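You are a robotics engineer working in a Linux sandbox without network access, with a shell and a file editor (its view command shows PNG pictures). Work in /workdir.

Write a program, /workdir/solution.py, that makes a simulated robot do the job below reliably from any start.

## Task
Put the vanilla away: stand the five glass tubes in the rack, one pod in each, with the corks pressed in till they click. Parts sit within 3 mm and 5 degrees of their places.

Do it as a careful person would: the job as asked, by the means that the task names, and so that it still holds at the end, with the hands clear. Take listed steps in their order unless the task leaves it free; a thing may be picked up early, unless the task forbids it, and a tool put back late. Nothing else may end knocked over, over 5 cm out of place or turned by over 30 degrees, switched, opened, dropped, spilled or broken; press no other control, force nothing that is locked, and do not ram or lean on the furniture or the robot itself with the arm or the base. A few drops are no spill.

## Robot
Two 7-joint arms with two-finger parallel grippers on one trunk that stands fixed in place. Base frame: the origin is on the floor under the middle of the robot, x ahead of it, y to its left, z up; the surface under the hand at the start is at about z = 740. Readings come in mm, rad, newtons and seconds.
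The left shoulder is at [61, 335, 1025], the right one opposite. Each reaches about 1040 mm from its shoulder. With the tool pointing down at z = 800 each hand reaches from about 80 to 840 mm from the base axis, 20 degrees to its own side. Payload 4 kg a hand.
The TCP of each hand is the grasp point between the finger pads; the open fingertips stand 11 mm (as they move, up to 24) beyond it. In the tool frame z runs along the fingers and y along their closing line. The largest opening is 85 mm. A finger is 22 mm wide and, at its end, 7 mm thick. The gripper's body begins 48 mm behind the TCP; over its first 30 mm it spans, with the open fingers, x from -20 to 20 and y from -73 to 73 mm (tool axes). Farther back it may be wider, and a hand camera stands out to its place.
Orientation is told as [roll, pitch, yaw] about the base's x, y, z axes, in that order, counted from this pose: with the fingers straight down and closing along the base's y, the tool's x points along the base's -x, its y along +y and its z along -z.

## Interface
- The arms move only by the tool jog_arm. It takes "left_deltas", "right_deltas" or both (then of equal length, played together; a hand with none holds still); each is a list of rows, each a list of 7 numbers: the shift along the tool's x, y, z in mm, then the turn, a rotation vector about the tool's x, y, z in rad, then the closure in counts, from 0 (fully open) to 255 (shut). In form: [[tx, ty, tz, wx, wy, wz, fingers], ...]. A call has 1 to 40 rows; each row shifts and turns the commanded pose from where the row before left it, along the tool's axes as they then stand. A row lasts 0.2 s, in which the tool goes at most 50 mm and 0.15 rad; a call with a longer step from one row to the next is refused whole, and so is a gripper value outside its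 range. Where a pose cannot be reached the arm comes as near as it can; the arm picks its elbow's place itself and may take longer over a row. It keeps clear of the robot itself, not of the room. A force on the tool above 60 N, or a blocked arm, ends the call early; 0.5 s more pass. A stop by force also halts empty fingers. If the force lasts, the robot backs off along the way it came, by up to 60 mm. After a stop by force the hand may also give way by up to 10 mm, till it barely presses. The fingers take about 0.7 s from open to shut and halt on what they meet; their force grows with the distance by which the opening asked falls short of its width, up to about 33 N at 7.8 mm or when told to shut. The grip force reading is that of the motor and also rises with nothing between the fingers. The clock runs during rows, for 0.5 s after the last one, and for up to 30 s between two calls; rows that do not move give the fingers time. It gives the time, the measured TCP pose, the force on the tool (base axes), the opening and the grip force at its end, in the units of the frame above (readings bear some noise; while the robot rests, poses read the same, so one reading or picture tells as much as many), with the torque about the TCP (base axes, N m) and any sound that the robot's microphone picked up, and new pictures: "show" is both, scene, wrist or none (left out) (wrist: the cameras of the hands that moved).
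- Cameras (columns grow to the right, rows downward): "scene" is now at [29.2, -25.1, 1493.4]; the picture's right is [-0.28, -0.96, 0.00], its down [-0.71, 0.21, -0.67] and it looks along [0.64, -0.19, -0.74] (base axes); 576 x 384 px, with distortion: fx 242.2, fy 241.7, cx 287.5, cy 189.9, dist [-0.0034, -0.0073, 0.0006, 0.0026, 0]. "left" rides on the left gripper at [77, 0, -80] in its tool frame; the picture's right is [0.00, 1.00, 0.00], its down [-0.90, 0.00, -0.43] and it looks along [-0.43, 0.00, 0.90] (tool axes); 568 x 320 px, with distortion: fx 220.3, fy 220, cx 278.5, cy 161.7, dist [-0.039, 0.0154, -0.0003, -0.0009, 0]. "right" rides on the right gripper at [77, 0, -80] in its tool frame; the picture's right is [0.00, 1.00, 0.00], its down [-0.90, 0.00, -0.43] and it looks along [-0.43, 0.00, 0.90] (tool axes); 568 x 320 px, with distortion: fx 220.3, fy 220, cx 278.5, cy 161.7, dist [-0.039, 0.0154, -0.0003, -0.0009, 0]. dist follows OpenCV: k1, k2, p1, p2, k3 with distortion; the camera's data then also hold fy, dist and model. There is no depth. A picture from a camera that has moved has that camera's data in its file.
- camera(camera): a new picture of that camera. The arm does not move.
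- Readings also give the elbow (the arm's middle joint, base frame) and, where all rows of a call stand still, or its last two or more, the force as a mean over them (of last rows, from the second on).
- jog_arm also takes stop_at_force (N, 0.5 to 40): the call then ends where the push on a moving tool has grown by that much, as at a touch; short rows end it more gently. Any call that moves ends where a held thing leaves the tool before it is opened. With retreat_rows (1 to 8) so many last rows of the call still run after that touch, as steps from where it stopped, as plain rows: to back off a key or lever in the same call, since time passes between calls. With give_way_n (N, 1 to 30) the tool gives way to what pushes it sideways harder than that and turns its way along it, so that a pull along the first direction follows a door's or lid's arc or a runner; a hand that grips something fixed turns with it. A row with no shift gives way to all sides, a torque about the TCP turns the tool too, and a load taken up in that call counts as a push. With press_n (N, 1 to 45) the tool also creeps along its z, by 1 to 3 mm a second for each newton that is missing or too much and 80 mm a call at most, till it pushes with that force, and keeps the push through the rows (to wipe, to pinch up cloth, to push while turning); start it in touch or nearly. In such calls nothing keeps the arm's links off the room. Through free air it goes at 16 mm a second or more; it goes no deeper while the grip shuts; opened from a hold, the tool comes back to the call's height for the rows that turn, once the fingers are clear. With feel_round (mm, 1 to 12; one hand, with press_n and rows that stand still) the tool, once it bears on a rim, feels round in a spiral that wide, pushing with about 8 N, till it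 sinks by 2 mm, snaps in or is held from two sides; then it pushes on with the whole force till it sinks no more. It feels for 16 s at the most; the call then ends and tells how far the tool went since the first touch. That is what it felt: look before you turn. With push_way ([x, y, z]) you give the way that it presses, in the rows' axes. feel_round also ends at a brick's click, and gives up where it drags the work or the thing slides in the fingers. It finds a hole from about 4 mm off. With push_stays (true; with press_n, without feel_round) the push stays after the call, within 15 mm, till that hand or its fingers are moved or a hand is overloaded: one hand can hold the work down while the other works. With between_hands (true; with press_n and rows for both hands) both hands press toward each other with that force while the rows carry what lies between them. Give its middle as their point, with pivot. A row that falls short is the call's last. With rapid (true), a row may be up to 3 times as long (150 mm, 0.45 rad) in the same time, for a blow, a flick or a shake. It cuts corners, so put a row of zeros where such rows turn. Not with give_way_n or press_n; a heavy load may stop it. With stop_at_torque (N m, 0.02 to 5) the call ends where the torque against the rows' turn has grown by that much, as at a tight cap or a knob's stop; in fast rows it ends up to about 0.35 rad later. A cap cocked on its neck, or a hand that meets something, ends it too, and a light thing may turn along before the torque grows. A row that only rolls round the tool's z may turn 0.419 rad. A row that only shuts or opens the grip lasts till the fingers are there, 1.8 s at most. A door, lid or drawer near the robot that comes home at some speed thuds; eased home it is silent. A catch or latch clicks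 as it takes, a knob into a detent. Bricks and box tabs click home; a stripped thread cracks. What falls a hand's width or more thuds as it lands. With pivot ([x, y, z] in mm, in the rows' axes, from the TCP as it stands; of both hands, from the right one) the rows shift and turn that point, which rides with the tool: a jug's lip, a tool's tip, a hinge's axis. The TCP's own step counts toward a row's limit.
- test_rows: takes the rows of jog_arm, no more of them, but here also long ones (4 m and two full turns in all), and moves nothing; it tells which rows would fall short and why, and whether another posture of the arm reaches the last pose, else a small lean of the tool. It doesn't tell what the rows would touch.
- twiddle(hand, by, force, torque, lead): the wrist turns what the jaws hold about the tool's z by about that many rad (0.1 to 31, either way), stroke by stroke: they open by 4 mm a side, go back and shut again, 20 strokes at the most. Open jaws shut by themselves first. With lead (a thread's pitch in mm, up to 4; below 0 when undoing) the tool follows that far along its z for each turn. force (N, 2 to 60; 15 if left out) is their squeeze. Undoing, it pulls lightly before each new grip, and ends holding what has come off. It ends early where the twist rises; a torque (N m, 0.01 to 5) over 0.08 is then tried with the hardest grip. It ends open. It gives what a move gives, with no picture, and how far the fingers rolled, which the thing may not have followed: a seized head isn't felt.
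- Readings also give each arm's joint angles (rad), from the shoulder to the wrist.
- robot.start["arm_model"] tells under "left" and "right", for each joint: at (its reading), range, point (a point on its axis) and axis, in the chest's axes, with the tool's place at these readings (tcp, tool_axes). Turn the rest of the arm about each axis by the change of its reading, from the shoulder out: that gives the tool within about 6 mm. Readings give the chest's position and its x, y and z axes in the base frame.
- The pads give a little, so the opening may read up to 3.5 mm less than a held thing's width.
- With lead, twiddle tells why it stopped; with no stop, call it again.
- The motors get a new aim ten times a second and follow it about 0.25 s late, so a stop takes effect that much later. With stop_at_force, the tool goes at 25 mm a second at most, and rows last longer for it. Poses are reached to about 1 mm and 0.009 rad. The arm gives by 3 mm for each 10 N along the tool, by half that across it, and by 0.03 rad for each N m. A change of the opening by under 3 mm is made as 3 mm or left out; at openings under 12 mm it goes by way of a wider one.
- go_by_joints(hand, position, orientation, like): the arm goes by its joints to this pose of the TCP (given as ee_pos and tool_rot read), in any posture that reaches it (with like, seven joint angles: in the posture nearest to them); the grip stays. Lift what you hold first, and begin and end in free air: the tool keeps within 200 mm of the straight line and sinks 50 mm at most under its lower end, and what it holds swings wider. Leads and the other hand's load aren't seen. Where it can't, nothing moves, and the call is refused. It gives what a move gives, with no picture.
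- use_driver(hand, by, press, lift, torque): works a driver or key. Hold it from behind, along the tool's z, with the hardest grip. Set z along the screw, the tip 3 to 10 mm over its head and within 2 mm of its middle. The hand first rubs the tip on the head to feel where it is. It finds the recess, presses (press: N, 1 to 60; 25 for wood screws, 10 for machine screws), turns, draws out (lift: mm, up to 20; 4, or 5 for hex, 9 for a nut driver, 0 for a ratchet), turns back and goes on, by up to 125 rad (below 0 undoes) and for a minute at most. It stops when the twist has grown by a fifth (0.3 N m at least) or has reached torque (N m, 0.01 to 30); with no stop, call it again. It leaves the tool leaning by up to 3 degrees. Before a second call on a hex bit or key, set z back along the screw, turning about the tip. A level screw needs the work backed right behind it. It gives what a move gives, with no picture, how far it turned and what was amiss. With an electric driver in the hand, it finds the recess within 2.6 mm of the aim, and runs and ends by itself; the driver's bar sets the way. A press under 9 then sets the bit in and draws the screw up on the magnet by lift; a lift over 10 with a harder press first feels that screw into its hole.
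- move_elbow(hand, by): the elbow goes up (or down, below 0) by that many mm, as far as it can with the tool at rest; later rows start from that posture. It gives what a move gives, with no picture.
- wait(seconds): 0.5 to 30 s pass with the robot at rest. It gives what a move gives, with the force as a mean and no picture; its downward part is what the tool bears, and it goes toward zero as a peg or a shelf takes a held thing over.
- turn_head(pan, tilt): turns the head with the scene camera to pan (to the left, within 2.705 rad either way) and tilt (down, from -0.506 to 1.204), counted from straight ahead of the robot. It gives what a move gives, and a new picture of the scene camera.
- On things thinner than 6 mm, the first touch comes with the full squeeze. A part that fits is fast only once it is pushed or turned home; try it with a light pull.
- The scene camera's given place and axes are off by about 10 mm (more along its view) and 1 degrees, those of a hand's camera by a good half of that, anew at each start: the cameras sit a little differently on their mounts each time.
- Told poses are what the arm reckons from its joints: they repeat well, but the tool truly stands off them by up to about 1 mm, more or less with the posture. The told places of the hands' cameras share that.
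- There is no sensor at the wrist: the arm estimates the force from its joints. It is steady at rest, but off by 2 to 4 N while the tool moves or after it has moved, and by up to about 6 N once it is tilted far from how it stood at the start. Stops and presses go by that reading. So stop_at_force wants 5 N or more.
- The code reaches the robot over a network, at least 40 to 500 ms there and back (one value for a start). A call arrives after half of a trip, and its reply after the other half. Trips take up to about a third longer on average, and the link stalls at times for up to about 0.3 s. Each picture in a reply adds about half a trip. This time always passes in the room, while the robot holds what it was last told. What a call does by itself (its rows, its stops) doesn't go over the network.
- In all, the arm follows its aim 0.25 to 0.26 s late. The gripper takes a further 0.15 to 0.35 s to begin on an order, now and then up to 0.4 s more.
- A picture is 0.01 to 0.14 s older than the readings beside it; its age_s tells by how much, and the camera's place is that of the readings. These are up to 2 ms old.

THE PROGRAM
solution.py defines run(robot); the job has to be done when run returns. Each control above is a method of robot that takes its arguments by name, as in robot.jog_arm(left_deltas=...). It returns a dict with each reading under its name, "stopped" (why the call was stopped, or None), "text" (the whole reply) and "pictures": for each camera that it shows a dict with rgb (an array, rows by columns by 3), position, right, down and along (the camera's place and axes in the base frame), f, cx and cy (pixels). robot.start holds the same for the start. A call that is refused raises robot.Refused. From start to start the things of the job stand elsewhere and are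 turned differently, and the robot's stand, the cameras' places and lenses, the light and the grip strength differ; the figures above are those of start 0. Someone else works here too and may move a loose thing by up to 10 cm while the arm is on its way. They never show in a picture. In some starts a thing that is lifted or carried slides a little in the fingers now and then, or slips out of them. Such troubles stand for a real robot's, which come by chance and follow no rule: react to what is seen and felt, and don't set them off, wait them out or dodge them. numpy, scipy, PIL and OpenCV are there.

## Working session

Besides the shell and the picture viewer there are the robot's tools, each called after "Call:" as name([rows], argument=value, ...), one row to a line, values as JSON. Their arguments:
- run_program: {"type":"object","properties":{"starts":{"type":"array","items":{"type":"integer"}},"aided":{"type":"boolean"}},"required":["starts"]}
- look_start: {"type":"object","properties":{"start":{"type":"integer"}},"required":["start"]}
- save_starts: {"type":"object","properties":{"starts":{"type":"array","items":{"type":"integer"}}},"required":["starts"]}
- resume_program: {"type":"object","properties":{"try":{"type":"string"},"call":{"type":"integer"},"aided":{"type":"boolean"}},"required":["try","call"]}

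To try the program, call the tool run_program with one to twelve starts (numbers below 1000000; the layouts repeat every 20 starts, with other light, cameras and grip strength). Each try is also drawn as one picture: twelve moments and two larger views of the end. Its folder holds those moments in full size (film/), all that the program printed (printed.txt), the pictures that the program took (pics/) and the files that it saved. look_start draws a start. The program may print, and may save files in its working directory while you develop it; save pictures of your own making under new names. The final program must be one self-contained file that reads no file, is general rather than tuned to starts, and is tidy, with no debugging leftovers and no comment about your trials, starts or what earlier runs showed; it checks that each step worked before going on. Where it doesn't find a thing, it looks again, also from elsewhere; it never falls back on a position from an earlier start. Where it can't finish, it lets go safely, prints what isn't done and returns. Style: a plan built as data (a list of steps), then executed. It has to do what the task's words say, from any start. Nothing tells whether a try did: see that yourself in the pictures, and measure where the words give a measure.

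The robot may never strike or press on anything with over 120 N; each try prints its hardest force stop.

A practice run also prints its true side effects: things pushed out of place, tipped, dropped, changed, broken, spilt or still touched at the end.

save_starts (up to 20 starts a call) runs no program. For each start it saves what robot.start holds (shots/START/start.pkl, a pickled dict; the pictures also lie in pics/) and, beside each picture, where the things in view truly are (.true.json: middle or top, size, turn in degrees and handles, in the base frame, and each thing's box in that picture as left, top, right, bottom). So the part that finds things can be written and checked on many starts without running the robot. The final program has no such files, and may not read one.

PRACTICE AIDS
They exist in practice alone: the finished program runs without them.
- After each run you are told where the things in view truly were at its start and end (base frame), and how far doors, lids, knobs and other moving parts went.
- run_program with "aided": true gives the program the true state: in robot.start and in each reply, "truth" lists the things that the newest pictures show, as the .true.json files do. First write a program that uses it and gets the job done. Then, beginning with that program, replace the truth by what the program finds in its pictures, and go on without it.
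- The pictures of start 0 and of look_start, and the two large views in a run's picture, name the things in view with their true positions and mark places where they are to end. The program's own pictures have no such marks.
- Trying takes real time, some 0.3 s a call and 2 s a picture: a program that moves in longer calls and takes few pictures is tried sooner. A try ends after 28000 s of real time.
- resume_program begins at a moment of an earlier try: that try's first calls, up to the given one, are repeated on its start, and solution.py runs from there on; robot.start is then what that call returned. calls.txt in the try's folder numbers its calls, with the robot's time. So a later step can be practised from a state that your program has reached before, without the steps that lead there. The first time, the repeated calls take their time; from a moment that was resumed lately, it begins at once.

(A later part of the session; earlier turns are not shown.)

```bash
cd /workdir && cat src/d_view.py src/e_find.py src/f_scene.py
```

```text
# ---------------------------------------------------------------- pictures and edges

OPPONENT = np.array([[1, 1, 1], [4, -4, 0], [0, 4, -4]], np.float32) / 3
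CAMERA_PLACE = np.array([77.0, 0.0, -80.3])
CAMERA_AXES = np.array([[0, 1, 0], [-0.9025, 0, -0.4307], [-0.4307, 0, 0.9025]]).T


def faint(brightness):
    """The slope in grey levels per pixel at which an edge counts half."""
    return 1.2 + 0.02 * brightness


def edginess(colour):
    """Each pixel's edge direction as a vector at twice the angle, of length 0 (flat) to 1 (clear edge)."""
    gx, gy = (cv2.Sobel(colour, cv2.CV_32F, *order, scale=1 / 8) for order in ((1, 0), (0, 1)))
    xx, xy, yy = (cv2.GaussianBlur(np.einsum("ijk,ijk->ij", a, b), (0, 0), 0.6)
                  for a, b in ((gx, gx), (gx, gy), (gy, gy)))
    slope = np.sqrt(xx + yy) + 1e-3
    crest = np.maximum(slope - cv2.GaussianBlur(slope, (0, 0), 2.0), 0)
    strength = crest / (crest + 0.25 * faint(colour[..., 0]) + 0.05 * slope)
    return np.dstack([xx - yy, 2 * xy]) * (strength / slope ** 2)[..., None]


def doubled(normals):
    return np.stack([normals[..., 0] ** 2 - normals[..., 1] ** 2, 2 * normals[..., 0] * normals[..., 1]], -1)


def lookup(image, pixels):
    """The image's values at any array of pixels."""
    flat = pixels.reshape(-1, 2).astype(np.float32)
    rows = np.resize(flat, (len(flat) // 256 + 1, 256, 2))
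    values = cv2.remap(image, rows, None, cv2.INTER_LINEAR)
    return values.reshape(-1, *image.shape[2:])[:len(flat)].reshape(*pixels.shape[:-1], *image.shape[2:])


class View:
    """A hand camera's picture, freed of distortion, with the tool's pose and opening at the time."""

    def __init__(self, picture, side, pose, opening, mount):
        self.K = np.array([[picture["f"], 0, picture["cx"]], [0, picture["fy"], picture["cy"]], [0, 0, 1]])
        self.size = picture["rgb"].shape[1::-1]
        maps = cv2.initUndistortRectifyMap(self.K, np.array(picture["dist"]), None, self.K, self.size, cv2.CV_32FC1)
        self.rgb = cv2.remap(picture["rgb"], *maps, cv2.INTER_CUBIC).astype(np.float32)
        self.colour = cv2.GaussianBlur(self.rgb @ OPPONENT.T, (0, 0), 0.7)
        self.sharp = edginess(self.colour)
        self.soft = cv2.GaussianBlur(self.sharp, (0, 0), 1.0)
        self.side, self.pose, self.opening = side, pose, opening
        self.remount(mount)

    def remount(self, mount):
        """Set the camera off its nominal place by a shift (mm) and a turn (degrees) in its own axes."""
        p, R = self.pose
        self.eye = p + R @ (CAMERA_PLACE + CAMERA_AXES @ mount[:3])
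        self.axes = R @ CAMERA_AXES @ spin(np.radians(mount[3:]))
        self.__dict__.pop("free", None)

    def project(self, points):
        local = (points - self.eye) @ (self.axes @ self.K.T)
        return local[..., :2] / np.maximum(local[..., 2:], 1.0)

    def trace(self, edges):
        """Pixels and unit normals of edge points."""
        pixels = self.project(edges[..., 0, :])
        way = unit(self.project(edges[..., 0, :] + 0.1 * edges[..., 1, :]) - pixels)
        return pixels, way[..., ::-1] * [1, -1]

    @cached_property
    def free(self):
        """1 where the picture shows the room, 0 at its border and on the hand's own fingers."""
        mask = np.zeros(self.size[::-1], np.float32)
        mask[4:-4, 4:-4] = 1
        (p, R), w = self.pose, self.opening / 2
        tip = FINGERTIP + 1 - 12 * (self.opening / FULL_OPENING) ** 3
        pad = list(product((-12, 12), (w, w + 8), (tip, tip - 40)))
        knuckle = list(product((-15, 15), (w + 3, w + 18), (tip - 22, tip - 60)))
        link = list(product((-15, 15), (w + 3, w + 33), (tip - 46,))) + list(product((-19, 19), (8, 75), (-70,)))
        for corners, sign in product((pad, knuckle, link), (1, -1)):
            pixels = self.project(p + np.multiply(corners, [1, sign, 1]) @ R.T)
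            cv2.fillConvexPoly(mask, cv2.convexHull(np.round(pixels).astype(np.int32)), 0)
        return mask

    @cached_property
    def tint(self):
        """The colours as logarithms against the table's, which is the brightest large patch of a warm colour."""
        logs = np.log(np.maximum(self.rgb, 0) + 6)
        warm = logs[(logs[..., 0] - logs[..., 2] > 0.25) & (self.free > 0)]
        return logs - (np.median(warm[warm.sum(1) >= np.median(warm.sum(1))], 0) if len(warm) else logs.mean((0, 1)))

    def sees(self, points, solids=()):
        """Which points lie in the picture with neither the fingers nor the solids in front of them."""
        seen = lookup(self.free, self.project(points)) > 0.5
        steps = np.r_[0.002, 0.005, np.linspace(0.1, 0.97, 40) ** 2]
        rays = points[seen, None] + (self.eye - points[seen])[:, None] * steps[:, None]
        for solid in solids:
            clear = solid.gap(rays).min(-1) > -0.2
            seen[seen], rays = clear, rays[clear]
        return seen

    def support(self, edges):
        """How well the picture bears out each edge point, from -1 to 1."""
        pixels, normals = self.trace(edges)
        return (lookup(self.sharp, pixels) * doubled(normals)).sum(-1)

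    def nearest_edges(self, pixels, normals, reach):
        """For each point, the offset along its normal to the likeliest edge, and a weight for it."""
        offsets = np.arange(-math.ceil(2 * reach) - 1, math.ceil(2 * reach) + 1.1, 0.5)
        line = pixels[:, None] + offsets[:, None] * normals[:, None]
        aside = normals[:, None, ::-1] * [1, -1]
        profile = sum(lookup(self.colour, line + s * aside) for s in (-1.5, 0, 1.5)) / 3
        slope = np.linalg.norm(np.gradient(profile, 0.5, axis=1), axis=-1)
        before, here, after = slope[:, :-2], slope[:, 1:-1], slope[:, 2:]
        peak = (here > before) & (here >= after)
        place = offsets[1:-1] + 0.25 * (after - before) / np.maximum(2 * here - before - after, 1e-6) * peak
        weight = peak * here ** 2 / (here ** 2 + (2 * faint(profile[:, 1:-1, 0])) ** 2)
        weight *= np.exp(-0.5 * (place / reach) ** 2)
        best = np.arange(len(pixels)), weight.argmax(1)
        return place[best], weight[best]


def align(views, edges_for, spread, reaches=(2, 2, 1.2, 1.2, 0.8, 0.8)):
    """The parameters for which the edges, one array for each view, lie best on the pictures' edges.

    They start at zero and are held near it according to `spread`.
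    """
    def traced(x):
        return [view.trace(edges) for view, edges in zip(views, edges_for(x))]

    x, stiffness = np.zeros(len(spread)), np.diag(1 / np.square(spread, dtype=float))
    for reach in reaches:
        nudged = [np.vstack([pixels for pixels, _ in traced(x + 0.01 * step)]) for step in np.eye(len(x))]
        now = traced(x)
        pixels, normals = (np.vstack(part) for part in zip(*now))
        offset, weight = np.hstack([view.nearest_edges(*trace, reach) for view, trace in zip(views, now)])
        J = np.column_stack([((moved - pixels) * normals).sum(1) / 0.01 for moved in nudged])
        base = weight
        for _ in range(4):
            step = np.linalg.solve(J.T * weight @ J + stiffness, J.T * weight @ offset - stiffness @ x)
            weight = base / (1 + ((J @ step - offset) / (0.6 * reach)) ** 2)
        x = x + step
    edges_for(x)
    return x


# ---------------------------------------------------------------- finding things

MAP_CORNER, MAP_CELLS, MAP_PITCH = np.array([280.0, -760.0]), (360, 760), 2.0
MARKS = {"tube": ((38, 41, 44, 47), (-7, -3, 0, 3, 7)), "pod": (tuple(range(-56, 57, 4)), (0,)),
         "cork": ((-6, 0, 6), (-7, 0, 7))}


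def steepness(eye, points):
    """How much a look from the eye counts for these points: most from straight above and from near."""
    offset = eye - points
    distance = np.linalg.norm(offset, axis=-1)
    return np.maximum(offset[..., 2] / distance - 0.5, 0) ** 2 * 1200 / distance


def map_cells(z):
    x, y = np.meshgrid(*(MAP_CORNER[i] + MAP_PITCH * np.arange(MAP_CELLS[i]) for i in range(2)))
    return np.dstack([x, y, np.full_like(x, z)]).astype(np.float32)


def top_map(views, z):
    """The views laid together at height z: their edges, and their colours as logarithms against the table's."""
    cells, total, weights = map_cells(z), 0.0, 0.002
    for view in views:
        pixels = view.project(cells).astype(np.float32)
        colour, tint, free = (cv2.remap(image, pixels, None, cv2.INTER_LINEAR)
                              for image in (view.colour, view.tint, view.free))
        weight = (cv2.erode(free, np.ones((3, 3))) * steepness(view.eye, cells))[..., None].astype(np.float32)
        total, weights = total + weight * np.dstack([edginess(colour), tint]), weights + weight
    return np.split(cv2.GaussianBlur(total / weights, (0, 0), 0.6), [2], axis=-1)


def likeness(kind, tint):
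    """From 0 to 1, how much each cell looks like a tube's label, a pod or a cork."""
    light, redness, blueness = tint.mean(-1), tint[..., 0] - tint[..., 1], tint[..., 2] - tint[..., 1]
    if kind == "pod":
        return np.clip(cv2.morphologyEx(light, cv2.MORPH_BLACKHAT, np.ones((9, 9))) / 0.5, 0, 1)
    if kind == "tube":
        return np.clip(cv2.morphologyEx(tint[..., 2], cv2.MORPH_TOPHAT, np.ones((17, 17))) / 0.9, 0, 1)
    wooden = np.clip(2 - np.hypot(redness - 0.03, blueness / 2) / 0.08, 0, 1) * np.clip(4 * light + 3, 0, 1)
    rosy = tint[..., 0] + 2 * redness
    nearby = cv2.GaussianBlur(wooden * rosy, (0, 0), 25) / (cv2.GaussianBlur(wooden, (0, 0), 25) + 1e-3)
    disc = cv2.getStructuringElement(cv2.MORPH_ELLIPSE, (17, 17))
    standing_out = cv2.morphologyEx(nearby + wooden * (rosy - nearby), cv2.MORPH_TOPHAT, disc)
    return wooden * np.clip(standing_out / 0.15, 0, 1)


def correlate(field, offsets, values):
    """For each cell, the mean product of the values and the field at these offsets from it."""
    cells = np.round(offsets[:, :2] / MAP_PITCH).astype(int)
    half = np.abs(cells).max(0)
    pattern = np.zeros((*(2 * half[::-1] + 1), field.shape[2]), np.float32)
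    np.add.at(pattern, tuple((cells + half).T[::-1]), values / len(cells))
    return sum(cv2.filter2D(field[..., c], -1, pattern[..., c], borderType=cv2.BORDER_CONSTANT)
               for c in range(field.shape[2]))


def proposals(views, shapes, count, apart, allowed=1.0):
    """The places where one of the shapes, each given at the origin, matches the views best, with their matches."""
    kind = shapes[0].kind
    maps = {z: top_map(views, z) for z in {round(shape.face()) for shape in shapes}}
    looks = {z: likeness(kind, tint)[..., None] for z, (_, tint) in maps.items() if kind in MARKS}
    best, which = np.zeros(MAP_CELLS[::-1]), np.zeros(MAP_CELLS[::-1], int)
    for i, shape in enumerate(shapes):
        z, edges = round(shape.face()), shape.edges(shape.centre + UP * 1e4)
        edges = edges[(np.abs(edges[:, 0, 2] - z) < 7) & (np.abs(edges[:, 1, 2]) < 0.8)]
        match = allowed * correlate(maps[z][0], edges[:, 0], -doubled(unit(edges[:, 1, :2])))
        if looks:
            places, aside = MARKS[kind]
            marks = shape.along(np.array(places))[:, None] + np.outer(aside, shape.side)
            match *= correlate(looks[z], marks.reshape(-1, 3), np.ones((1, 1)))
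        which[match > best], best = i, np.maximum(best, match)
    found = []
    for _ in range(count):
        row, column = np.unravel_index(best.argmax(), best.shape)
        place = MAP_CORNER + MAP_PITCH * np.array([column, row])
        found.append((float(best[row, column]), shapes[which[row, column]].shifted(np.r_[place, 0, 0, 0, 0])))
        cv2.circle(best, (int(column), int(row)), round(apart / MAP_PITCH), 0.0, -1)
    return found


def sightings(thing, views, solids=()):
    """The views that show enough of the thing, each with a mask of the edge points in sight."""
    masks = [view.sees(thing.edges(view.eye)[:, 0], [thing, *solids]) for view in views]
    return [(view, mask) for view, mask in zip(views, masks) if mask.sum() >= 14]


def supports(thing, sights):
    return np.hstack([[]] + [view.support(thing.edges(view.eye)[mask]) for view, mask in sights])


def nudge(thing, sights, offsets):
    """The thing, moved by the offset that brings its edges nearest to those in the pictures."""
    total = np.zeros(len(offsets))
    for view, mask in sights:
        pixels, normals = view.trace(edges := thing.edges(view.eye)[mask])
        field = lookup(view.soft, view.project(edges[:, 0] + offsets[:, None]))
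        total += ((field * doubled(normals)).sum(-1) - 0.06).sum(-1)
    return total.max(), thing.shifted(np.r_[offsets[total.argmax()], 0, 0, 0])


def grid(*axes):
    """Offsets for (direction, reach, step) along each of the axes."""
    offsets = np.zeros((1, 3))
    for way, reach, step in axes:
        offsets = (offsets[:, None] + np.outer(np.arange(-reach, reach + 0.01, step), way)).reshape(-1, 3)
    return offsets


def fit(thing, sights, spread, basis=np.eye(6)):
    """The thing, aligned with the pictures' edges by the shifts and turns in `basis`."""
    def edges_for(x):
        moved = thing.shifted(x @ basis)
        return [moved.edges(view.eye)[mask] for view, mask in sights]

    return thing.shifted(align([view for view, _ in sights], edges_for, spread) @ basis) if sights else thing


def best_fit(rivals, views, solids, offsets, spread, basis=np.eye(6), favour=lambda thing: 0.0):
    """The rival that the views bear out best once it is aligned with them, and its mean support."""
    nudged = [nudge(rival, sightings(rival, views, solids), offsets) for rival in rivals]
    results = []
    for _, thing in sorted(nudged, key=lambda entry: -entry[0] - favour(entry[1]))[:4]:
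        thing = fit(thing, sightings(thing, views, solids), spread, basis)
        support = supports(thing, sightings(thing, views, solids))
        results.append(((support - 0.1).sum() + favour(thing), thing, float(support.sum() / (len(support) + 3))))
    return max(results, key=lambda entry: entry[0])[1:]


def darkness(view, place):
    """How dark the darkest narrow stripe is that runs up the clear glass of a tube from this place."""
    across, stripes = unit(np.cross(UP, view.eye - place)), []
    for lean in np.linspace(-0.08, 0.08, 5):
        window = place + UP * 12 + grid((UP + lean * across, 20, 2), (across, 16, 1))
        light = cv2.blur(lookup(view.tint, view.project(window)).mean(-1).reshape(21, -1), (3, 3))
        stripes.append(np.percentile(cv2.morphologyEx(light, cv2.MORPH_BLACKHAT, np.ones((1, 13))), 40, 0)[9:-9])
    return float(np.max(stripes))


def pad_edges(view):
    """The edges of the wide open finger pads, where they stood for this view."""
    lines = (((-11, 42.5, 5), (-11, 42.5, -24)), ((11, 43.85, 5), (11, 43.85, -25)), ((11, 48.95, 6), (11, 48.95, -25)),
             ((11, 44.5, 6.75), (11, 48, 6.75)), ((11, 44.5, -27.45), (11, 48, -27.45)),
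             ((-8, 42.5, 10.05), (8, 42.5, 10.05)))
    p, R = view.pose
    edges = np.vstack([line_edge(*np.multiply(line, [1, sign, 1]), 1.2) for line in lines for sign in (1, -1)])
    return edges @ R.T + [p, np.zeros(3)]


def rough_mount(views):
    """The shift of a camera for which the pads lie best on the edges that all its views have in common."""
    view, field = views[0], np.mean([view.soft for view in views], 0)
    edges, shifts = pad_edges(view)[::2], grid((X, 21, 0.75), (Y, 21, 0.75), (UP, 26, 2))
    pixels = view.project(edges[:, 0] - (shifts @ view.axes.T)[:, None])
    match = (lookup(field, pixels) * doubled(view.trace(edges)[1])).sum((1, 2))
    return np.r_[shifts[match.argmax()], 0, 0, 0]


def calibrate(views, rack, mount):
    """One camera's mount and the rack's place for which the rack and the pads lie right in all the views.

    Starts from rough values of both, and also gives the mean support of the rack or the pads, whichever is worse.
    """
    masks = [view.sees(rack.edges(view.eye)[:, 0], [rack]) for view in views]
    pads = [pad_edges(view) for view in views]

    def moved(x):
        return rack.shifted([x[6], x[7], 0, 0, 0, x[8]])

    def edges_for(x):
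        for view in views:
            view.remount(mount + x[:6])
        return [np.vstack([moved(x).edges(view.eye)[mask], pad]) for view, mask, pad in zip(views, masks, pads)]

    def support(x):
        values = [np.split(view.support(edges), [mask.sum()]) for view, edges, mask in zip(views, edges_for(x), masks)]
        return min(np.hstack(group).mean() for group in zip(*values))

    spread, reaches = [3, 3, 3, 1, 1, 1, 10, 10, 3], (8, 6, 5, 4, 3, 3, 2, 2, 1.2, 1.2, 0.8, 0.8)
    x = max((align(views, edges_for, spread, reaches[first:]) for first in (0, 3, 5)), key=support)
    return mount + x[:6], moved(x), support(x)


# ---------------------------------------------------------------- what is where

FLAT_SPREAD = [3, 3, 0.01, 0.01, 0.01, 2]
# How a part rests, as (tilt from upright, height of its middle over the surface).
RESTS = {"tube": ((90, 16.5), (90, 12.0)), "pod": ((90, 14.5), (90, 2.5)),
         "cork": ((0, 13.5), (180, 13.5), (90, 13.3), (67, 13.1))}
PLACED_HEIGHT = {"tube": 98.0, "pod": 89.0, "cork": 180.5}
# The least mean support for a thing to count as seen.
SEEN = {"rack": 0.2, "table": 0.1, "tray": 0.15, "board": 0.15, "card": 0.2,
        "tube": 0.25, "pod": 0.25, "cork": 0.17, "held": 0.28, "mount": 0.3}


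class Scene:
    """The fixtures, the parts that lie about, and the (kind, hole) of those that are in place."""

    def __init__(self):
        self.fixtures, self.loose, self.placed, self.doubts = {}, [], set(), []

    @property
    def rack(self):
        return self.fixtures["rack"]

    def goal(self, kind, hole):
        return Part.resting(kind, self.rack.hole(hole, PLACED_HEIGHT[kind]), self.rack.normal)

    def standing(self, but=None):
        """The tubes and corks in the rack, except those at one hole."""
        return [self.goal(kind, hole) for kind, hole in sorted(self.placed) if kind != "pod" and hole != but]

    def obstacles(self, but=None):
        return [*self.fixtures.values(), *self.loose, *self.standing(but)]

    def level(self, place):
        """The height of the surface under a place."""
        trays = [self.fixtures[kind] for kind in ("tray", "board") if kind in self.fixtures]
        return BOARD if any(tray.gap(at_height(place, TABLE + 5)) < 4 for tray in trays) else TABLE

    def guesses(self, views, kind):
        """The likeliest places of a fixture."""
        allowed, heights = 1.0, (-10, 0, 10) if kind == "rack" else (0,)
        turns = {"rack": range(-50, 51, 2), "table": range(-8, 9), "card": range(-25, 26)}.get(kind, range(-30, 31, 2))
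        if kind == "card":
            allowed = (map_cells(TABLE) - self.rack.centre)[..., 0] > 100
        shapes = [Fixture(kind, UP * (TABLE + z), normal) for normal in turns for z in heights]
        return [replace(guess, centre=at_height(guess.centre, TABLE))
                for _, guess in proposals(views, shapes, 3, 30, allowed)]

    def find_fixture(self, views, kind):
        rivals = self.guesses(views, kind) + [self.fixtures[kind]] if kind in self.fixtures else self.guesses(views, kind)
        found, support = best_fit(rivals, views, self.standing(), grid((X, 3, 1.5), (Y, 3, 1.5)), FLAT_SPREAD)
        if support < SEEN[kind]:
            raise Setback(f"the {kind} was not found")
        self.fixtures[kind] = found

    def find_parts(self, views, kind, count):
        """The `count` likeliest loose parts of a kind, the surest first."""
        table = self.fixtures["table"]
        allowed = table.gap(map_cells(TABLE - 50)) < (-8 if kind == "cork" else -30)
        for tall in ("rack", "card"):
            allowed &= self.fixtures[tall].gap(map_cells(TABLE + 10)) > 3
        if kind == "cork":
            shapes = [Part.resting(kind, UP * (level + 13.5), 0, tilt) for level in (TABLE, BOARD) for tilt in (0, 180)]
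            shapes += [Part.resting(kind, UP * (TABLE + 16), az, 80) for az in range(0, 360, 20)]
        else:
            shapes = [Part.resting(kind, UP * (TABLE + z), az, 90) for az in range(0, 360, 4) for z in (25, 9)]
        found = []
        for match, rough in proposals(views, shapes, count + 4, 24 if kind == "cork" else 35, allowed):
            near = [view for view in views if view.sees(rough.centre[None], [self.rack])[0]]
            near = sorted(near, key=lambda view: -steepness(view.eye, rough.centre))[:3]
            part, support = self.identify(rough, near, 8, math.inf)
            doubts = sum(dist(place[:2], part.centre[:2]) < 15 for place in self.doubts)
            doubts += table.gap(at_height(rough.centre, TABLE - 50)) > -25  # the table's edge can mimic an outline
            found.append((match * support / (1 + doubts), part))
        parts = []
        for _, part in sorted(found, key=lambda entry: -entry[0]):
            if all(dist(part.centre, other.centre) > 1.5 * RADIUS[kind] + 5 for other in parts):
                parts.append(part)
        return parts[:count]

    def take_stock(self, views, in_hand):
        for kind in ("rack", "table", "tray", "board", "card"):
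            self.find_fixture(views, kind)
        self.loose = []
        for kind in RESTS:
            count = 5 - sum(placed == kind for placed, _ in self.placed) - in_hand.count(kind)
            self.loose += self.find_parts(views, kind, count) if count else []

    def identify(self, rough, views, reach, bias):
        """How a part rests within `reach` of its rough place, and its mean support.

        A cork that rests otherwise than thought has to fit better by `bias`.
        """
        kind, way = rough.kind, heading(rough.az)
        level, solids = self.level(rough.centre), [self.rack, *self.standing()]
        if kind == "cork":
            ways = [(az, *rest) for rest in RESTS[kind] for az in (range(0, 360, 20) if rest[0] % 180 else (0,))]
            offsets, spread = grid((X, reach, 1.5), (Y, reach, 1.5)), [3, 3, 1, 0.1, 0.1, 8]
        else:
            ways = [(rough.az + az + flip, *rest) for rest in RESTS[kind] for az in (-2.5, 0, 2.5) for flip in (0, 180)]
            offsets, spread = grid((way, 2 * reach, 2), (np.cross(UP, way), reach, 1.5)), [3, 3, 2, 0.5, 0.5, 3]

        def favour(rival):
            return -bias if kind == "cork" and angle(rival.axis, rough.axis) > 30 else 0.0

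        rivals = [Part.resting(kind, at_height(rough.centre, level + height), az, tilt) for az, tilt, height in ways]
        rivals = [rival for rival in rivals if favour(rival) > -math.inf]
        return best_fit(rivals, views, solids, offsets, spread, favour=favour)

    def look_again(self, part, views):
        """A loose part as close views show it; the last of them has to bear it out."""
        found, support = self.identify(part, views, 9, 5 / len(views))
        if support < SEEN[part.kind]:
            self.doubts += [part.centre] * (len(views) == 1)
            raise Lost(f"the {part.kind} is not where it was seen")
        self.loose[self.loose.index(part)] = found
        self.check(found, views[-1])
        return found

    def check(self, part, view):
        """Make sure that a loose part still lies where it was found."""
        offsets = grid((X, 1.5, 0.75), (Y, 1.5, 0.75))
        if best_fit([part], [view], [self.rack], offsets, [1, 1, 0.3, 0.1, 0.1, 0.5])[1] < 0.6 * SEEN[part.kind]:
            raise Lost(f"the {part.kind} has been moved")

    def follow_rack(self, views, solids):
        """Keep up with the rack where it has been nudged."""
        offsets = grid((X, 4, 1), (Y, 4, 1))
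        found, support = best_fit([self.rack], views, [*solids, *self.standing()], offsets, FLAT_SPREAD)
        if support < SEEN["rack"]:
            raise Lost("the rack is not where it was seen")
        self.fixtures["rack"] = self.rack.toward(found, 1.0 if dist(found.centre, self.rack.centre) > 3 else 0.5)

    def in_hand(self, held, pose, views, pivot):
        """How the held part sits in the fingers, where it may have slid or turned."""
        part, R = held.from_tool(*pose), pose[1]
        rivals = [part.pivoted(pivot, turn(R[:, 1], a)) for a in (-8, -4, 0, 4, 8)]
        offsets = grid((R[:, 0], 9, 1), (R[:, 2], 7, 1))
        spread = [3, 0.5, 3, 0.3, 3, 2 if held.kind == "pod" else 0.3]
        found, support = best_fit(rivals, views, [self.rack], offsets, spread, np.kron(np.eye(2), R.T))
        slid = np.linalg.norm((found.foot - part.foot) * [1, 1, held.kind != "pod"])
        return found.to_tool(*pose) if support > SEEN["held"] and slid > 3 else held

    def shows(self, view, kind, hole):
        """Whether a view from nearby shows a part in its place."""
        goal = self.goal(kind, hole)
        if kind == "pod":
            return darkness(view, goal.centre) > 0.28
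        offsets = grid((X, 2, 1), (Y, 2, 1))
        return best_fit([goal], [view], [self.rack], offsets, [2, 2, 2, 1, 1, 0.1])[1] > SEEN[kind]
```

```bash
cd /workdir && cat src/g_grasp.py src/h_job.py
```

```text
# ---------------------------------------------------------------- ways to take and to place a part

GRAB = {"tube": 25.0, "pod": 25.5, "cork": 6.0}
OPENING = {"tube": 35.0, "pod": 22.0, "cork": 39.0}
GRIP_WIDTH = {"tube": (21.0, 27.0), "pod": (3.5, 11.0), "cork": (23.5, 29.0)}
ENTRY = {"tube": RACK_TOP, "pod": MOUTH, "cork": MOUTH}
HOVER, FINGER_HALF_WIDTH = 22.0, 11.0
# From which side the hand comes to the rack: degrees off its normal, toward the arm's own side.
SWINGS = (45, 55, 35, 65, 20, 75, 0, 90, -20)
# With less bend than this (rad) the wrist is near its singularity and strays from straight lines.
WRIST_BEND = 0.3


@dataclass(eq=False)
class Grasp:
    """A pose to close the fingers in, and the part as they will then hold it, in the tool frame."""
    side: str
    p: np.ndarray
    R: np.ndarray
    held: Part

    def hover(self):
        return within_reach(self.side, self.p + UP * 70, self.R), self.R

    def is_like(self, other, mm, degrees):
        return self.side == other.side and dist(self.p, other.p) < mm and apart(self.R, other.R) < degrees


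def pinched(part):
    """A part in the tool frame as the closing pads leave it: centred between them and parallel to them."""
    s = GRAB[part.kind]
    tangent = unit(part.along(s + 1) - part.along(s - 1))
    part = part.pivoted(s, spin(np.cross(tangent, unit(tangent * [1, 0, 1]))))
    return part.shifted([0, -part.along(s)[1], 0, 0, 0, 0])


def upright_tilt(held):
    """The hand's tilt at which the held part stands upright."""
    return math.degrees(math.atan2(held.axis[0], -held.axis[2]))


def styles(part):
    """The hand's (flip, tilt, bank about the part's axis) for which the pads close across the part."""
    if part.kind != "cork":
        return product((0, 180) if part.kind == "pod" else (0,), (0, -12, 8), (0, 8, -8, 15, -15, 25, -25))
    if part.lying:
        return product((0, 180), (0, -15, 15, -30, 30, 45), (0, 15, -15))
    return product((0,), (12, 25) if part.axis[2] > 0 else (45, -30), range(-180, 180, 30))


def grasps(part, obstacles, like=None):
    """The grasps of a part that are within reach and touch nothing else, the best first."""
    near = [thing for thing in obstacles if thing is not part and thing.gap(part.centre) < 220]
    cloud, rated = hand_cloud(round(OPENING[part.kind])), []
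    for flip, tilt, bank in styles(part):
        R = turn(part.axis, bank) @ tool_axes(part.az + flip, tilt)
        taken = replace(part, axis=-part.axis) if part.kind == "pod" and flip else part
        for shallow in (0, 3, 5.5, 8):
            p = taken.along(GRAB[part.kind]) - R[:, 2] * PINCH + UP * shallow
            room = clearance([(p + UP * z, R) for z in (0, 15, 35, 70)], cloud, near)
            if room > 0.4:
                break
        for side in SIDES:
            grasp = Grasp(side, p, R, pinched(taken.to_tool(p, R)))
            postures = [posture(side, *pose) for pose in ((p, R), (p + UP * 30, R), grasp.hover())]
            if room > 0.4 and all(q is not None for q in postures):
                cost = 1.2 * shallow - min(room, 5) + 0.04 * angle(R[:, 2], -UP) + 0.01 * abs(azimuth(R[:, 0]))
                cost += 2 * (abs(postures[0][5]) < WRIST_BEND) - 0.01 * OUTWARD[side] * p[1]
                cost += 0.03 * abs(upright_tilt(grasp.held)) * (part.kind == "cork")
                if like:
                    cost += 0.03 * apart(like.R, R) + 2 * (side != like.side)
                rated.append((cost, grasp))
    return [grasp for _, grasp in sorted(rated, key=lambda entry: entry[0])]


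def depth(held):
    """How far the held part's foot has to go in beyond its entry; a pod goes as far as the fingers let it."""
    if held.kind == "pod":
        return (UP * PINCH - held.foot) @ held.axis - FINGER_HALF_WIDTH
    return ENTRY[held.kind] - PLACED_HEIGHT[held.kind] + HALF_LENGTH[held.kind] - (held.kind == "cork")


def handy(side, poses, cloud, obstacles, margin, bend=0.0):
    """Whether the arm reaches all these poses, and keeps the margin there."""
    postures = (posture(side, *pose) for pose in poses)
    return all(q is not None and abs(q[5]) >= bend for q in postures) and clearance(poses, cloud, obstacles) > margin


def placing(side, held, scene, hole, swings=SWINGS, like=None):
    """The first handy pose that holds the part upright just over its entry, or None. Axes near `like` come first."""
    tilt, cloud = upright_tilt(held), hand_cloud(round(OPENING[held.kind]))
    if not -70 < tilt < 105:
        return None
    ways = [tool_axes(scene.rack.normal - OUTWARD[side] * swing + 180 * (tilt < -20), tilt) for swing in swings]
    ways = [spin(np.cross(R @ held.axis, UP)) @ R for R in ways]
    familiar = [(0, R) for R in ways if like is not None and apart(R, like) < 9]
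    for bend, R in familiar + list(product((WRIST_BEND, 0), ways)):
        p = scene.rack.hole(hole, ENTRY[held.kind] + HOVER) - R @ held.foot
        column = [(p - UP * z, R) for z in (-15, HOVER, HOVER + depth(held) - 7)]
        if handy(side, column, cloud, scene.obstacles(but=hole), 3, bend):
            return p, R
    return None


def resting_place(arm, scene):
    """A pose that sets the held part down on a free spot: a cork as near upright as may be, the others flat."""
    held, cloud = arm.held, np.vstack([hand_cloud(60), arm.held.cloud()])
    tilt = np.clip(upright_tilt(held), -30, 45) if held.kind == "cork" else upright_tilt(held) - 90
    spots = sorted(product(range(420, 760, 25), range(-450, 451, 25)), key=lambda s: dist(s, (540, OUTWARD[arm.side] * 130)))
    for spot in (at_height(spot, TABLE) for spot in spots):
        if scene.fixtures["table"].gap(spot - UP * 50) > -49 or scene.fixtures["tray"].gap(spot) < 40:
            continue
        for az in (0, -45, 45, -90, 90):
            R = tool_axes(az + 180 * (tilt < -20), tilt)
            p = at_height(spot - R @ held.centre, scene.level(spot) - (cloud @ R.T)[:, 2].min())
            raised = [(p + UP * z, R) for z in (26, 60)]
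            if posture(arm.side, p, R) is not None and handy(arm.side, raised, cloud, scene.obstacles(), 25):
                return p, R
    raise Setback(f"no free spot for the {held.kind}")


# ---------------------------------------------------------------- the job

# Where each hand's camera surveys the table from, as (x, y toward the arm's own side).
LOOKOUTS = ((450, 330), (450, 110), (700, 110), (700, 330), (700, 510), (450, 510))
# How each hand's camera looks at the rack to be calibrated, as (swing, tilt, roll, distance).
CALIBRATION_LOOKS = ((20, 15, 0, 230), (40, 20, 80, 230), (30, 20, -70, 230), (50, 60, 0, 210))
SWING_HEIGHT = 1110.0
PRESS_EDGE, PRESS_TILT, PRESS_LIMIT = np.array([-FINGER_HALF_WIDTH, 0, FINGERTIP]), 25, 40.0


class Job:
    """The two arms, what is known of the table, and the actions that the plan is made of."""

    def __init__(self, robot):
        self.arms = {side: Arm(robot, side) for side in SIDES}
        self.scene, self.stale, self.surveys, self.tries, self.failed_grasps = Scene(), True, 0, 0, []

    def other(self, arm):
        return next(other for other in self.arms.values() if other is not arm)

    def holder(self):
        return next((arm for arm in self.arms.values() if arm.held), None)

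    def nearest_first(self, place):
        return sorted(self.arms.values(), key=lambda arm: -OUTWARD[arm.side] * place[1])

    # moving through free air

    def in_the_way(self, arm):
        """What can't make room for this arm: the things on the table, and the other arm if it holds a part."""
        other = self.other(arm)
        return self.scene.obstacles() + (other.limbs() if other.held else [])

    def way(self, arm, p, R, opening):
        """The lowest sweep to the pose that keeps clear of everything, or None. Near its ends less room will do."""
        obstacles, cloud = self.scene.obstacles() + self.other(arm).limbs(), arm.cloud(opening)
        ends = [(pose[0], clearance([pose], cloud, obstacles) - 1.5) for pose in (arm.aim, (p, R))]
        lowest = (max if self.stale else min)(p[2], arm.aim[0][2])
        for height in np.arange(lowest, max(lowest, 1120) + 21, 20):
            if legs := arm.sweep(p, R, height):
                rise, cross, sink = legs
                margins = [min(22, *(room + 0.2 * dist(place, end) for end, room in ends)) for place, _ in cross]
                if (np.all(clearances(cross, cloud, obstacles) > margins)
                        and min((place + cloud @ axes.T)[:, 2].min() for place, axes in cross) > TABLE + 55
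                        and all(clearance(leg, cloud, obstacles) > min(4, room) for leg, (_, room) in zip((rise, sink), ends))):
                    return legs
        return None

    def travel(self, arm, p, R, opening=None):
        """Sweep to the pose; the other hand, if empty, makes room first."""
        other, opening = self.other(arm), arm.opening if opening is None or arm.held else opening
        if not other.held and (clearance([(p, R), (p - UP * 80, R)], arm.cloud(opening), other.limbs()) < 25
                               or not self.way(arm, p, R, opening)):
            self.park(other)
        self.sweep(arm, p, R, opening)

    def sweep(self, arm, p, R, opening):
        legs = self.way(arm, p, R, opening)
        if legs is None:
            raise Setback(f"no free way for the {arm.side} hand")
        rise, cross, sink = legs
        arm.opening = opening
        arm.follow(rise + cross)
        if arm.is_awkward(*cross[-1], 0.35):
            self.ease(arm, *cross[-1])
        if arm.is_awkward(*cross[-1], 0.6):
            raise Setback(f"the {arm.side} arm does not reach its pose with the elbow up")
        arm.follow(sink)

    def ease(self, arm, p, R):
        """Take a comfortable posture high over the pose, where the hand can swing freely, and come down again."""
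        over, goal = (within_reach(arm.side, at_height(place, SWING_HEIGHT), axes) for place, axes in (arm.aim, (p, R)))
        q = posture(arm.side, goal, R)
        if q is None:
            return
        arm.shift(over - arm.aim[0])
        stages = arm.swing(goal, R, q)
        if clearance([(place - UP * 50, axes) for place, axes, _ in stages], arm.cloud(), self.in_the_way(arm)) > 10:
            for stage in stages:
                arm.by_joints(*stage)
        if arm.is_at(goal, R, 35, 5):
            arm.follow(straight(arm.aim, (p, R), 40.0))

    def park(self, arm):
        p, R = np.array([540.0, OUTWARD[arm.side] * 450, 1000]), tool_axes(0, 15)
        if not arm.is_at(p, R, 20, 10):
            self.sweep(arm, p, R, arm.opening)

    def go_to_one_of(self, arm, poses, opening, margin=15):
        """Travel to the first of the poses that is within reach and free. Tells whether there was one."""
        for p, R in poses:
            if handy(arm.side, [(p, R)], arm.cloud(opening), self.in_the_way(arm), margin):
                self.travel(arm, p, R, opening)
                return True
        return False

    # looking

    def survey(self):
        """Pictures of the whole table from above, each time from somewhat other places."""
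        R, views = tool_axes(0, 25), []
        aside = heading(137 * self.surveys) * min(self.surveys, 1) * 30
        self.surveys += 1
        for arm, (x, y) in product(self.arms.values(), LOOKOUTS):
            eye = np.array([x, OUTWARD[arm.side] * y, 1150 if arm.held else 1085]) + aside
            if self.go_to_one_of(arm, [(within_reach(arm.side, eye - R @ CAMERA_PLACE, R), R)], FULL_OPENING):
                views.append(arm.look())
        return views

    def calibrate(self):
        """Find the rack, learn from it how the hands' cameras sit, and find everything else."""
        self.scene, self.stale = Scene(), True
        views, racks = self.survey(), []
        for arm in self.arms.values():
            own = [view for view in views if view.side == arm.side]
            if not own:
                raise Lost(f"the {arm.side} hand can't look at the table")
            arm.mount = rough_mount(own)
        for view in views:
            view.remount(self.arms[view.side].mount)
        self.scene.find_fixture(views, "rack")
        rough = self.scene.rack
        for arm in self.arms.values():
            out, looks = OUTWARD[arm.side], []
            for swing, tilt, roll, distance in CALIBRATION_LOOKS:
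                R = tool_axes(-out * (swing + 5 * self.tries), tilt, out * roll)
                p = rough.hole(2) - R @ (unit([-0.3, 0, 0.95]) * distance + CAMERA_PLACE)
                if self.go_to_one_of(arm, [(p, R), (p + UP * 30, R)], FULL_OPENING):
                    looks.append(arm.look())
            self.park(arm)
            if len(looks) < 2:
                raise Lost("the rack is out of reach")
            arm.mount, rack, support = calibrate(looks, rough, arm.mount)
            if support < SEEN["mount"]:
                raise Lost(f"the {arm.side} camera does not see the rack clearly")
            racks.append(rack)
            views += looks
        if dist(racks[0].centre, racks[1].centre) > 4:
            raise Lost("the two cameras disagree about the rack")
        for view in views:
            view.remount(self.arms[view.side].mount)
        self.scene.fixtures["rack"] = racks[0].toward(racks[1], 0.5)
        self.scene.take_stock(views, [])
        self.stale = False

    def refresh(self):
        if self.stale:
            self.scene.take_stock(self.survey(), [arm.held.kind for arm in self.arms.values() if arm.held])
            self.stale = False

    def witness(self, arm, hole):
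        """A picture of the hole from this arm's side, as a list that is empty where it can't get there."""
        out, rack, poses = OUTWARD[arm.side], self.scene.rack, []
        for distance, swing in product((185, 230), np.roll((45, 30, 60), -self.tries)):
            az = rack.normal - out * swing
            R = tool_axes(az - out * 5, 40, out * 90)
            poses.append((rack.hole(hole, RACK_TOP + 205) - heading(az) * distance - R @ CAMERA_PLACE, R))
        return [arm.look()] if self.go_to_one_of(arm, poses, 10) else []

    def is_in_place(self, arms, kind, hole):
        """Whether the first of the arms that can look at the hole sees a part in its place there."""
        for arm in arms:
            for view in self.witness(arm, hole):
                return self.scene.shows(view, kind, hole)
        raise Setback(f"hole {hole + 1} can't be looked at")

    # taking

    def choose_grasp(self, part, hole, like=None):
        """The best grasp from which the part can go to its place, else the best at all, else None."""
        options = grasps(part, self.scene.obstacles(), like)
        options.sort(key=lambda grasp: sum(grasp.is_like(failed, 20, 5) for failed in self.failed_grasps))
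        direct = (grasp for grasp in options if placing(grasp.side, grasp.held, self.scene, hole))
        return next(direct, options[0] if options else None)

    def take(self, kind, hole):
        """Pick up a part of this kind; gives the arm that holds it."""
        for part in self.scene.loose:
            if part.kind == kind and (grasp := self.choose_grasp(part, hole)):
                try:
                    return self.close_on(*self.approach(part, grasp, hole))
                except Setback:
                    self.failed_grasps.append(grasp)
                    raise
        raise Lost(f"no {kind} was found that can be taken")

    def approach(self, part, grasp, hole):
        """Look at the part from aside and from over its grasp, till the grasp stays the same. Gives part and grasp."""
        arm, R, opening = self.arms[grasp.side], grasp.R, OPENING[part.kind]
        first = OUTWARD[arm.side] * (-1) ** self.tries
        asides = [(within_reach(arm.side, part.centre - R @ [-5, way * y, z], R), R)
                  for y, z in ((135, 115), (90, 115), (135, 160), (135, 210)) for way in (-first, first)]
        views = [arm.look()] if self.go_to_one_of(arm, asides, opening, 22) else []
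        for _ in range(4):
            if views:
                part = self.scene.look_again(part, views[:1] + views[1:][-1:])
                hovered, grasp = grasp, self.choose_grasp(part, hole, grasp)
                if grasp is None:
                    raise Lost(f"the {part.kind} can't be taken where it lies")
                if len(views) > 1 and grasp.is_like(hovered, 8, 8):
                    return part, grasp
            self.travel(self.arms[grasp.side], *grasp.hover(), opening)
            views.append(self.arms[grasp.side].look())
        raise Lost(f"the {part.kind} is seen differently at each look")

    def close_on(self, part, grasp):
        arm, kind = self.arms[grasp.side], part.kind
        arm.steer(grasp.p + UP * 28, grasp.R)
        try:
            if arm.feel_down(28) > 4:
                raise Setback(f"something is in the way of the fingers at the {kind}")
            arm.steer(at_height(grasp.p, max(grasp.p[2], arm.pose()[0][2] + 0.5 * (arm.reply["stopped"] is not None))), grasp.R)
            self.scene.check(part, arm.look())
            p, R = arm.pose()
            if not GRIP_WIDTH[kind][0] < arm.grip(0) < GRIP_WIDTH[kind][1]:
                arm.grip(OPENING[kind])
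                self.scene.doubts.append(part.centre)
                raise Lost(f"the fingers did not close on a {kind}")
            self.scene.loose.remove(part)
            arm.held = pinched(grasp.held.from_tool(grasp.p, grasp.R).to_tool(p, R))
        finally:
            arm.shift(UP * 50)
        return arm

    # placing

    def line_up(self, arm, hole):
        """Bring the held part over its entry, and see how it sits in the fingers and where the rack stands."""
        swings = np.roll(SWINGS, -(self.tries // 2))
        for looks in range(5):
            pose = placing(arm.side, arm.held, self.scene, hole, swings, arm.aim[1] if looks else None)
            if pose is None:
                return False
            if looks and arm.is_at(*pose, 7, 5):
                arm.steer(*pose)
                return True
            self.travel(arm, *pose)
            views = self.witness(self.other(arm), hole) if abs(upright_tilt(arm.held)) > 35 else []
            views.append(arm.look())
            self.scene.follow_rack(views, arm.limbs())
            arm.held = self.scene.in_hand(arm.held, arm.pose(), views, GRAB[arm.held.kind])
        raise Setback(f"the {arm.held.kind} is seen differently at each look")

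    def insert(self, arm):
        """Lower the held part into its place, let go and draw back."""
        kind, top = arm.held.kind, arm.aim[0]
        beyond = {"tube": 6, "pod": 2, "cork": 4}[kind]
        short = arm.feel_down(HOVER + depth(arm.held) + beyond, 4 if kind == "cork" else 10) - beyond
        sunk = math.inf
        while short > 4 and sunk > 1:
            sunk = arm.push_down(min(20, 4 + round(short / 2)))
            short -= sunk
        if short > 5 and kind != "pod":
            short -= arm.push_down(2, feel_round=3)
        if short > 5:
            arm.shift(top - arm.aim[0])
            raise Setback(f"the {kind} met something {short:.0f} mm above its place")
        arm.held = None
        arm.grip(OPENING[kind] - 4)
        arm.shift(UP * 10 - arm.aim[1][:, 2] * 55)

    def set_down(self, arm):
        p, R = resting_place(arm, self.scene)
        self.travel(arm, within_reach(arm.side, p + UP * 60, R), R)
        arm.steer(p + UP * 25, R)
        arm.feel_down(28, 4)
        part, arm.held = arm.held.from_tool(*arm.pose()), None
        arm.grip(60)
        arm.shift(UP * 70)
        self.scene.loose.insert(0, Part.resting(part.kind, part.centre, azimuth(part.axis), 90 * (part.axis[2] < 0.9)))

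    def put(self, kind, hole):
        """Fetch a part and put it in its place; one that lies awkwardly is first set down another way."""
        arms = self.nearest_first(self.scene.rack.hole(hole))
        if (kind, hole) in self.scene.placed:
            return
        if not (self.tries and not self.holder() and self.is_in_place(arms, kind, hole)):
            self.refresh()
            arm = self.holder() or self.take(kind, hole)
            if not self.line_up(arm, hole):
                self.set_down(arm)
                raise Setback(f"the {kind} had to be set down to be taken anew")
            self.insert(arm)
            self.scene.placed.add((kind, hole))
            if kind != "cork" and not self.is_in_place([self.other(arm), arm], kind, hole):
                self.scene.placed.remove((kind, hole))
                raise Lost(f"the {kind} is not seen in its place")
        self.scene.placed.add((kind, hole))

    def press(self, hole):
        """Press a cork in with the shut fingertips till it clicks."""
        self.put("cork", hole)
        self.refresh()
        top = self.scene.goal("cork", hole).top
        for arm, swing in product(self.nearest_first(top), SWINGS):
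            R = tool_axes(self.scene.rack.normal - OUTWARD[arm.side] * swing, PRESS_TILT)
            p = top + UP * 15 - R @ PRESS_EDGE
            if handy(arm.side, [(p + UP * z, R) for z in (-10, 30)], hand_cloud(0), self.scene.obstacles(), 2):
                break
        else:
            raise Setback(f"cork {hole + 1} is out of reach")
        self.travel(arm, p + UP * 20, R, 0)
        arm.steer(p, R)
        start, idle, arm.heard = arm.aim[0], arm.read("wrist_force")[2], ""
        try:
            if abs(arm.feel_down(23, 4) - 8) > 5:
                self.scene.placed.remove(("cork", hole))
                raise Lost("the cork is not felt where it should be")
            for _ in range(16):
                arm.shift(-UP * 2.5)
                if "snap" in arm.heard or arm.read("wrist_force")[2] - idle > PRESS_LIMIT:
                    break
            if "snap" not in arm.heard:
                raise Setback("the cork did not click")
        finally:
            arm.shift(start + UP * 20 - arm.aim[0])

    def let_go(self):
        if arm := self.holder():
            self.set_down(arm)

    def withdraw(self):
        self.let_go()
        for arm in self.arms.values():
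            self.park(arm)


# ---------------------------------------------------------------- the plan

TRIES = 8


@dataclass
class Step:
    name: str
    action: object
    arguments: tuple = ()
    needs: tuple = ()


def make_plan():
    """Tubes go in toward the left arm's side and pods toward the right arm's, so that the hands pass over nothing."""
    look = Step("find the rack and the parts", Job.calibrate)
    tubes = [Step(f"stand a tube in hole {k + 1}", Job.put, ("tube", k), (look,)) for k in range(5)]
    pods = [Step(f"put a pod in tube {k + 1}", Job.put, ("pod", k), (tubes[k],)) for k in range(5)]
    plan = [look, *tubes, *reversed(pods)]
    for k in range(5):
        cork = Step(f"set a cork in tube {k + 1}", Job.put, ("cork", k), (pods[k],))
        plan += [cork, Step(f"press the cork of tube {k + 1} till it clicks", Job.press, (k,), (cork,))]
    return plan + [Step("take the hands clear", Job.withdraw)]


def attempt(robot, job, step):
    """Try a step till it works or the tries are used up. Tells whether it worked."""
    for job.tries in range(TRIES):
        try:
            step.action(job, *step.arguments)
            return True
        except (Setback, robot.Refused) as trouble:
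            print(f"{step.name}: {trouble}")
            job.stale |= isinstance(trouble, Lost) or job.tries == TRIES // 2
    return False


def run(robot):
    job, plan, done = Job(robot), make_plan(), []
    for step in plan:
        if all(need in done for need in step.needs) and attempt(robot, job, step):
            done.append(step)
        else:
            attempt(robot, job, Step("let go", Job.let_go))
    missing = [step.name for step in plan if step not in done]
    print("Not done: " + "; ".join(missing) if missing else "All five tubes are filled and corked.")
```

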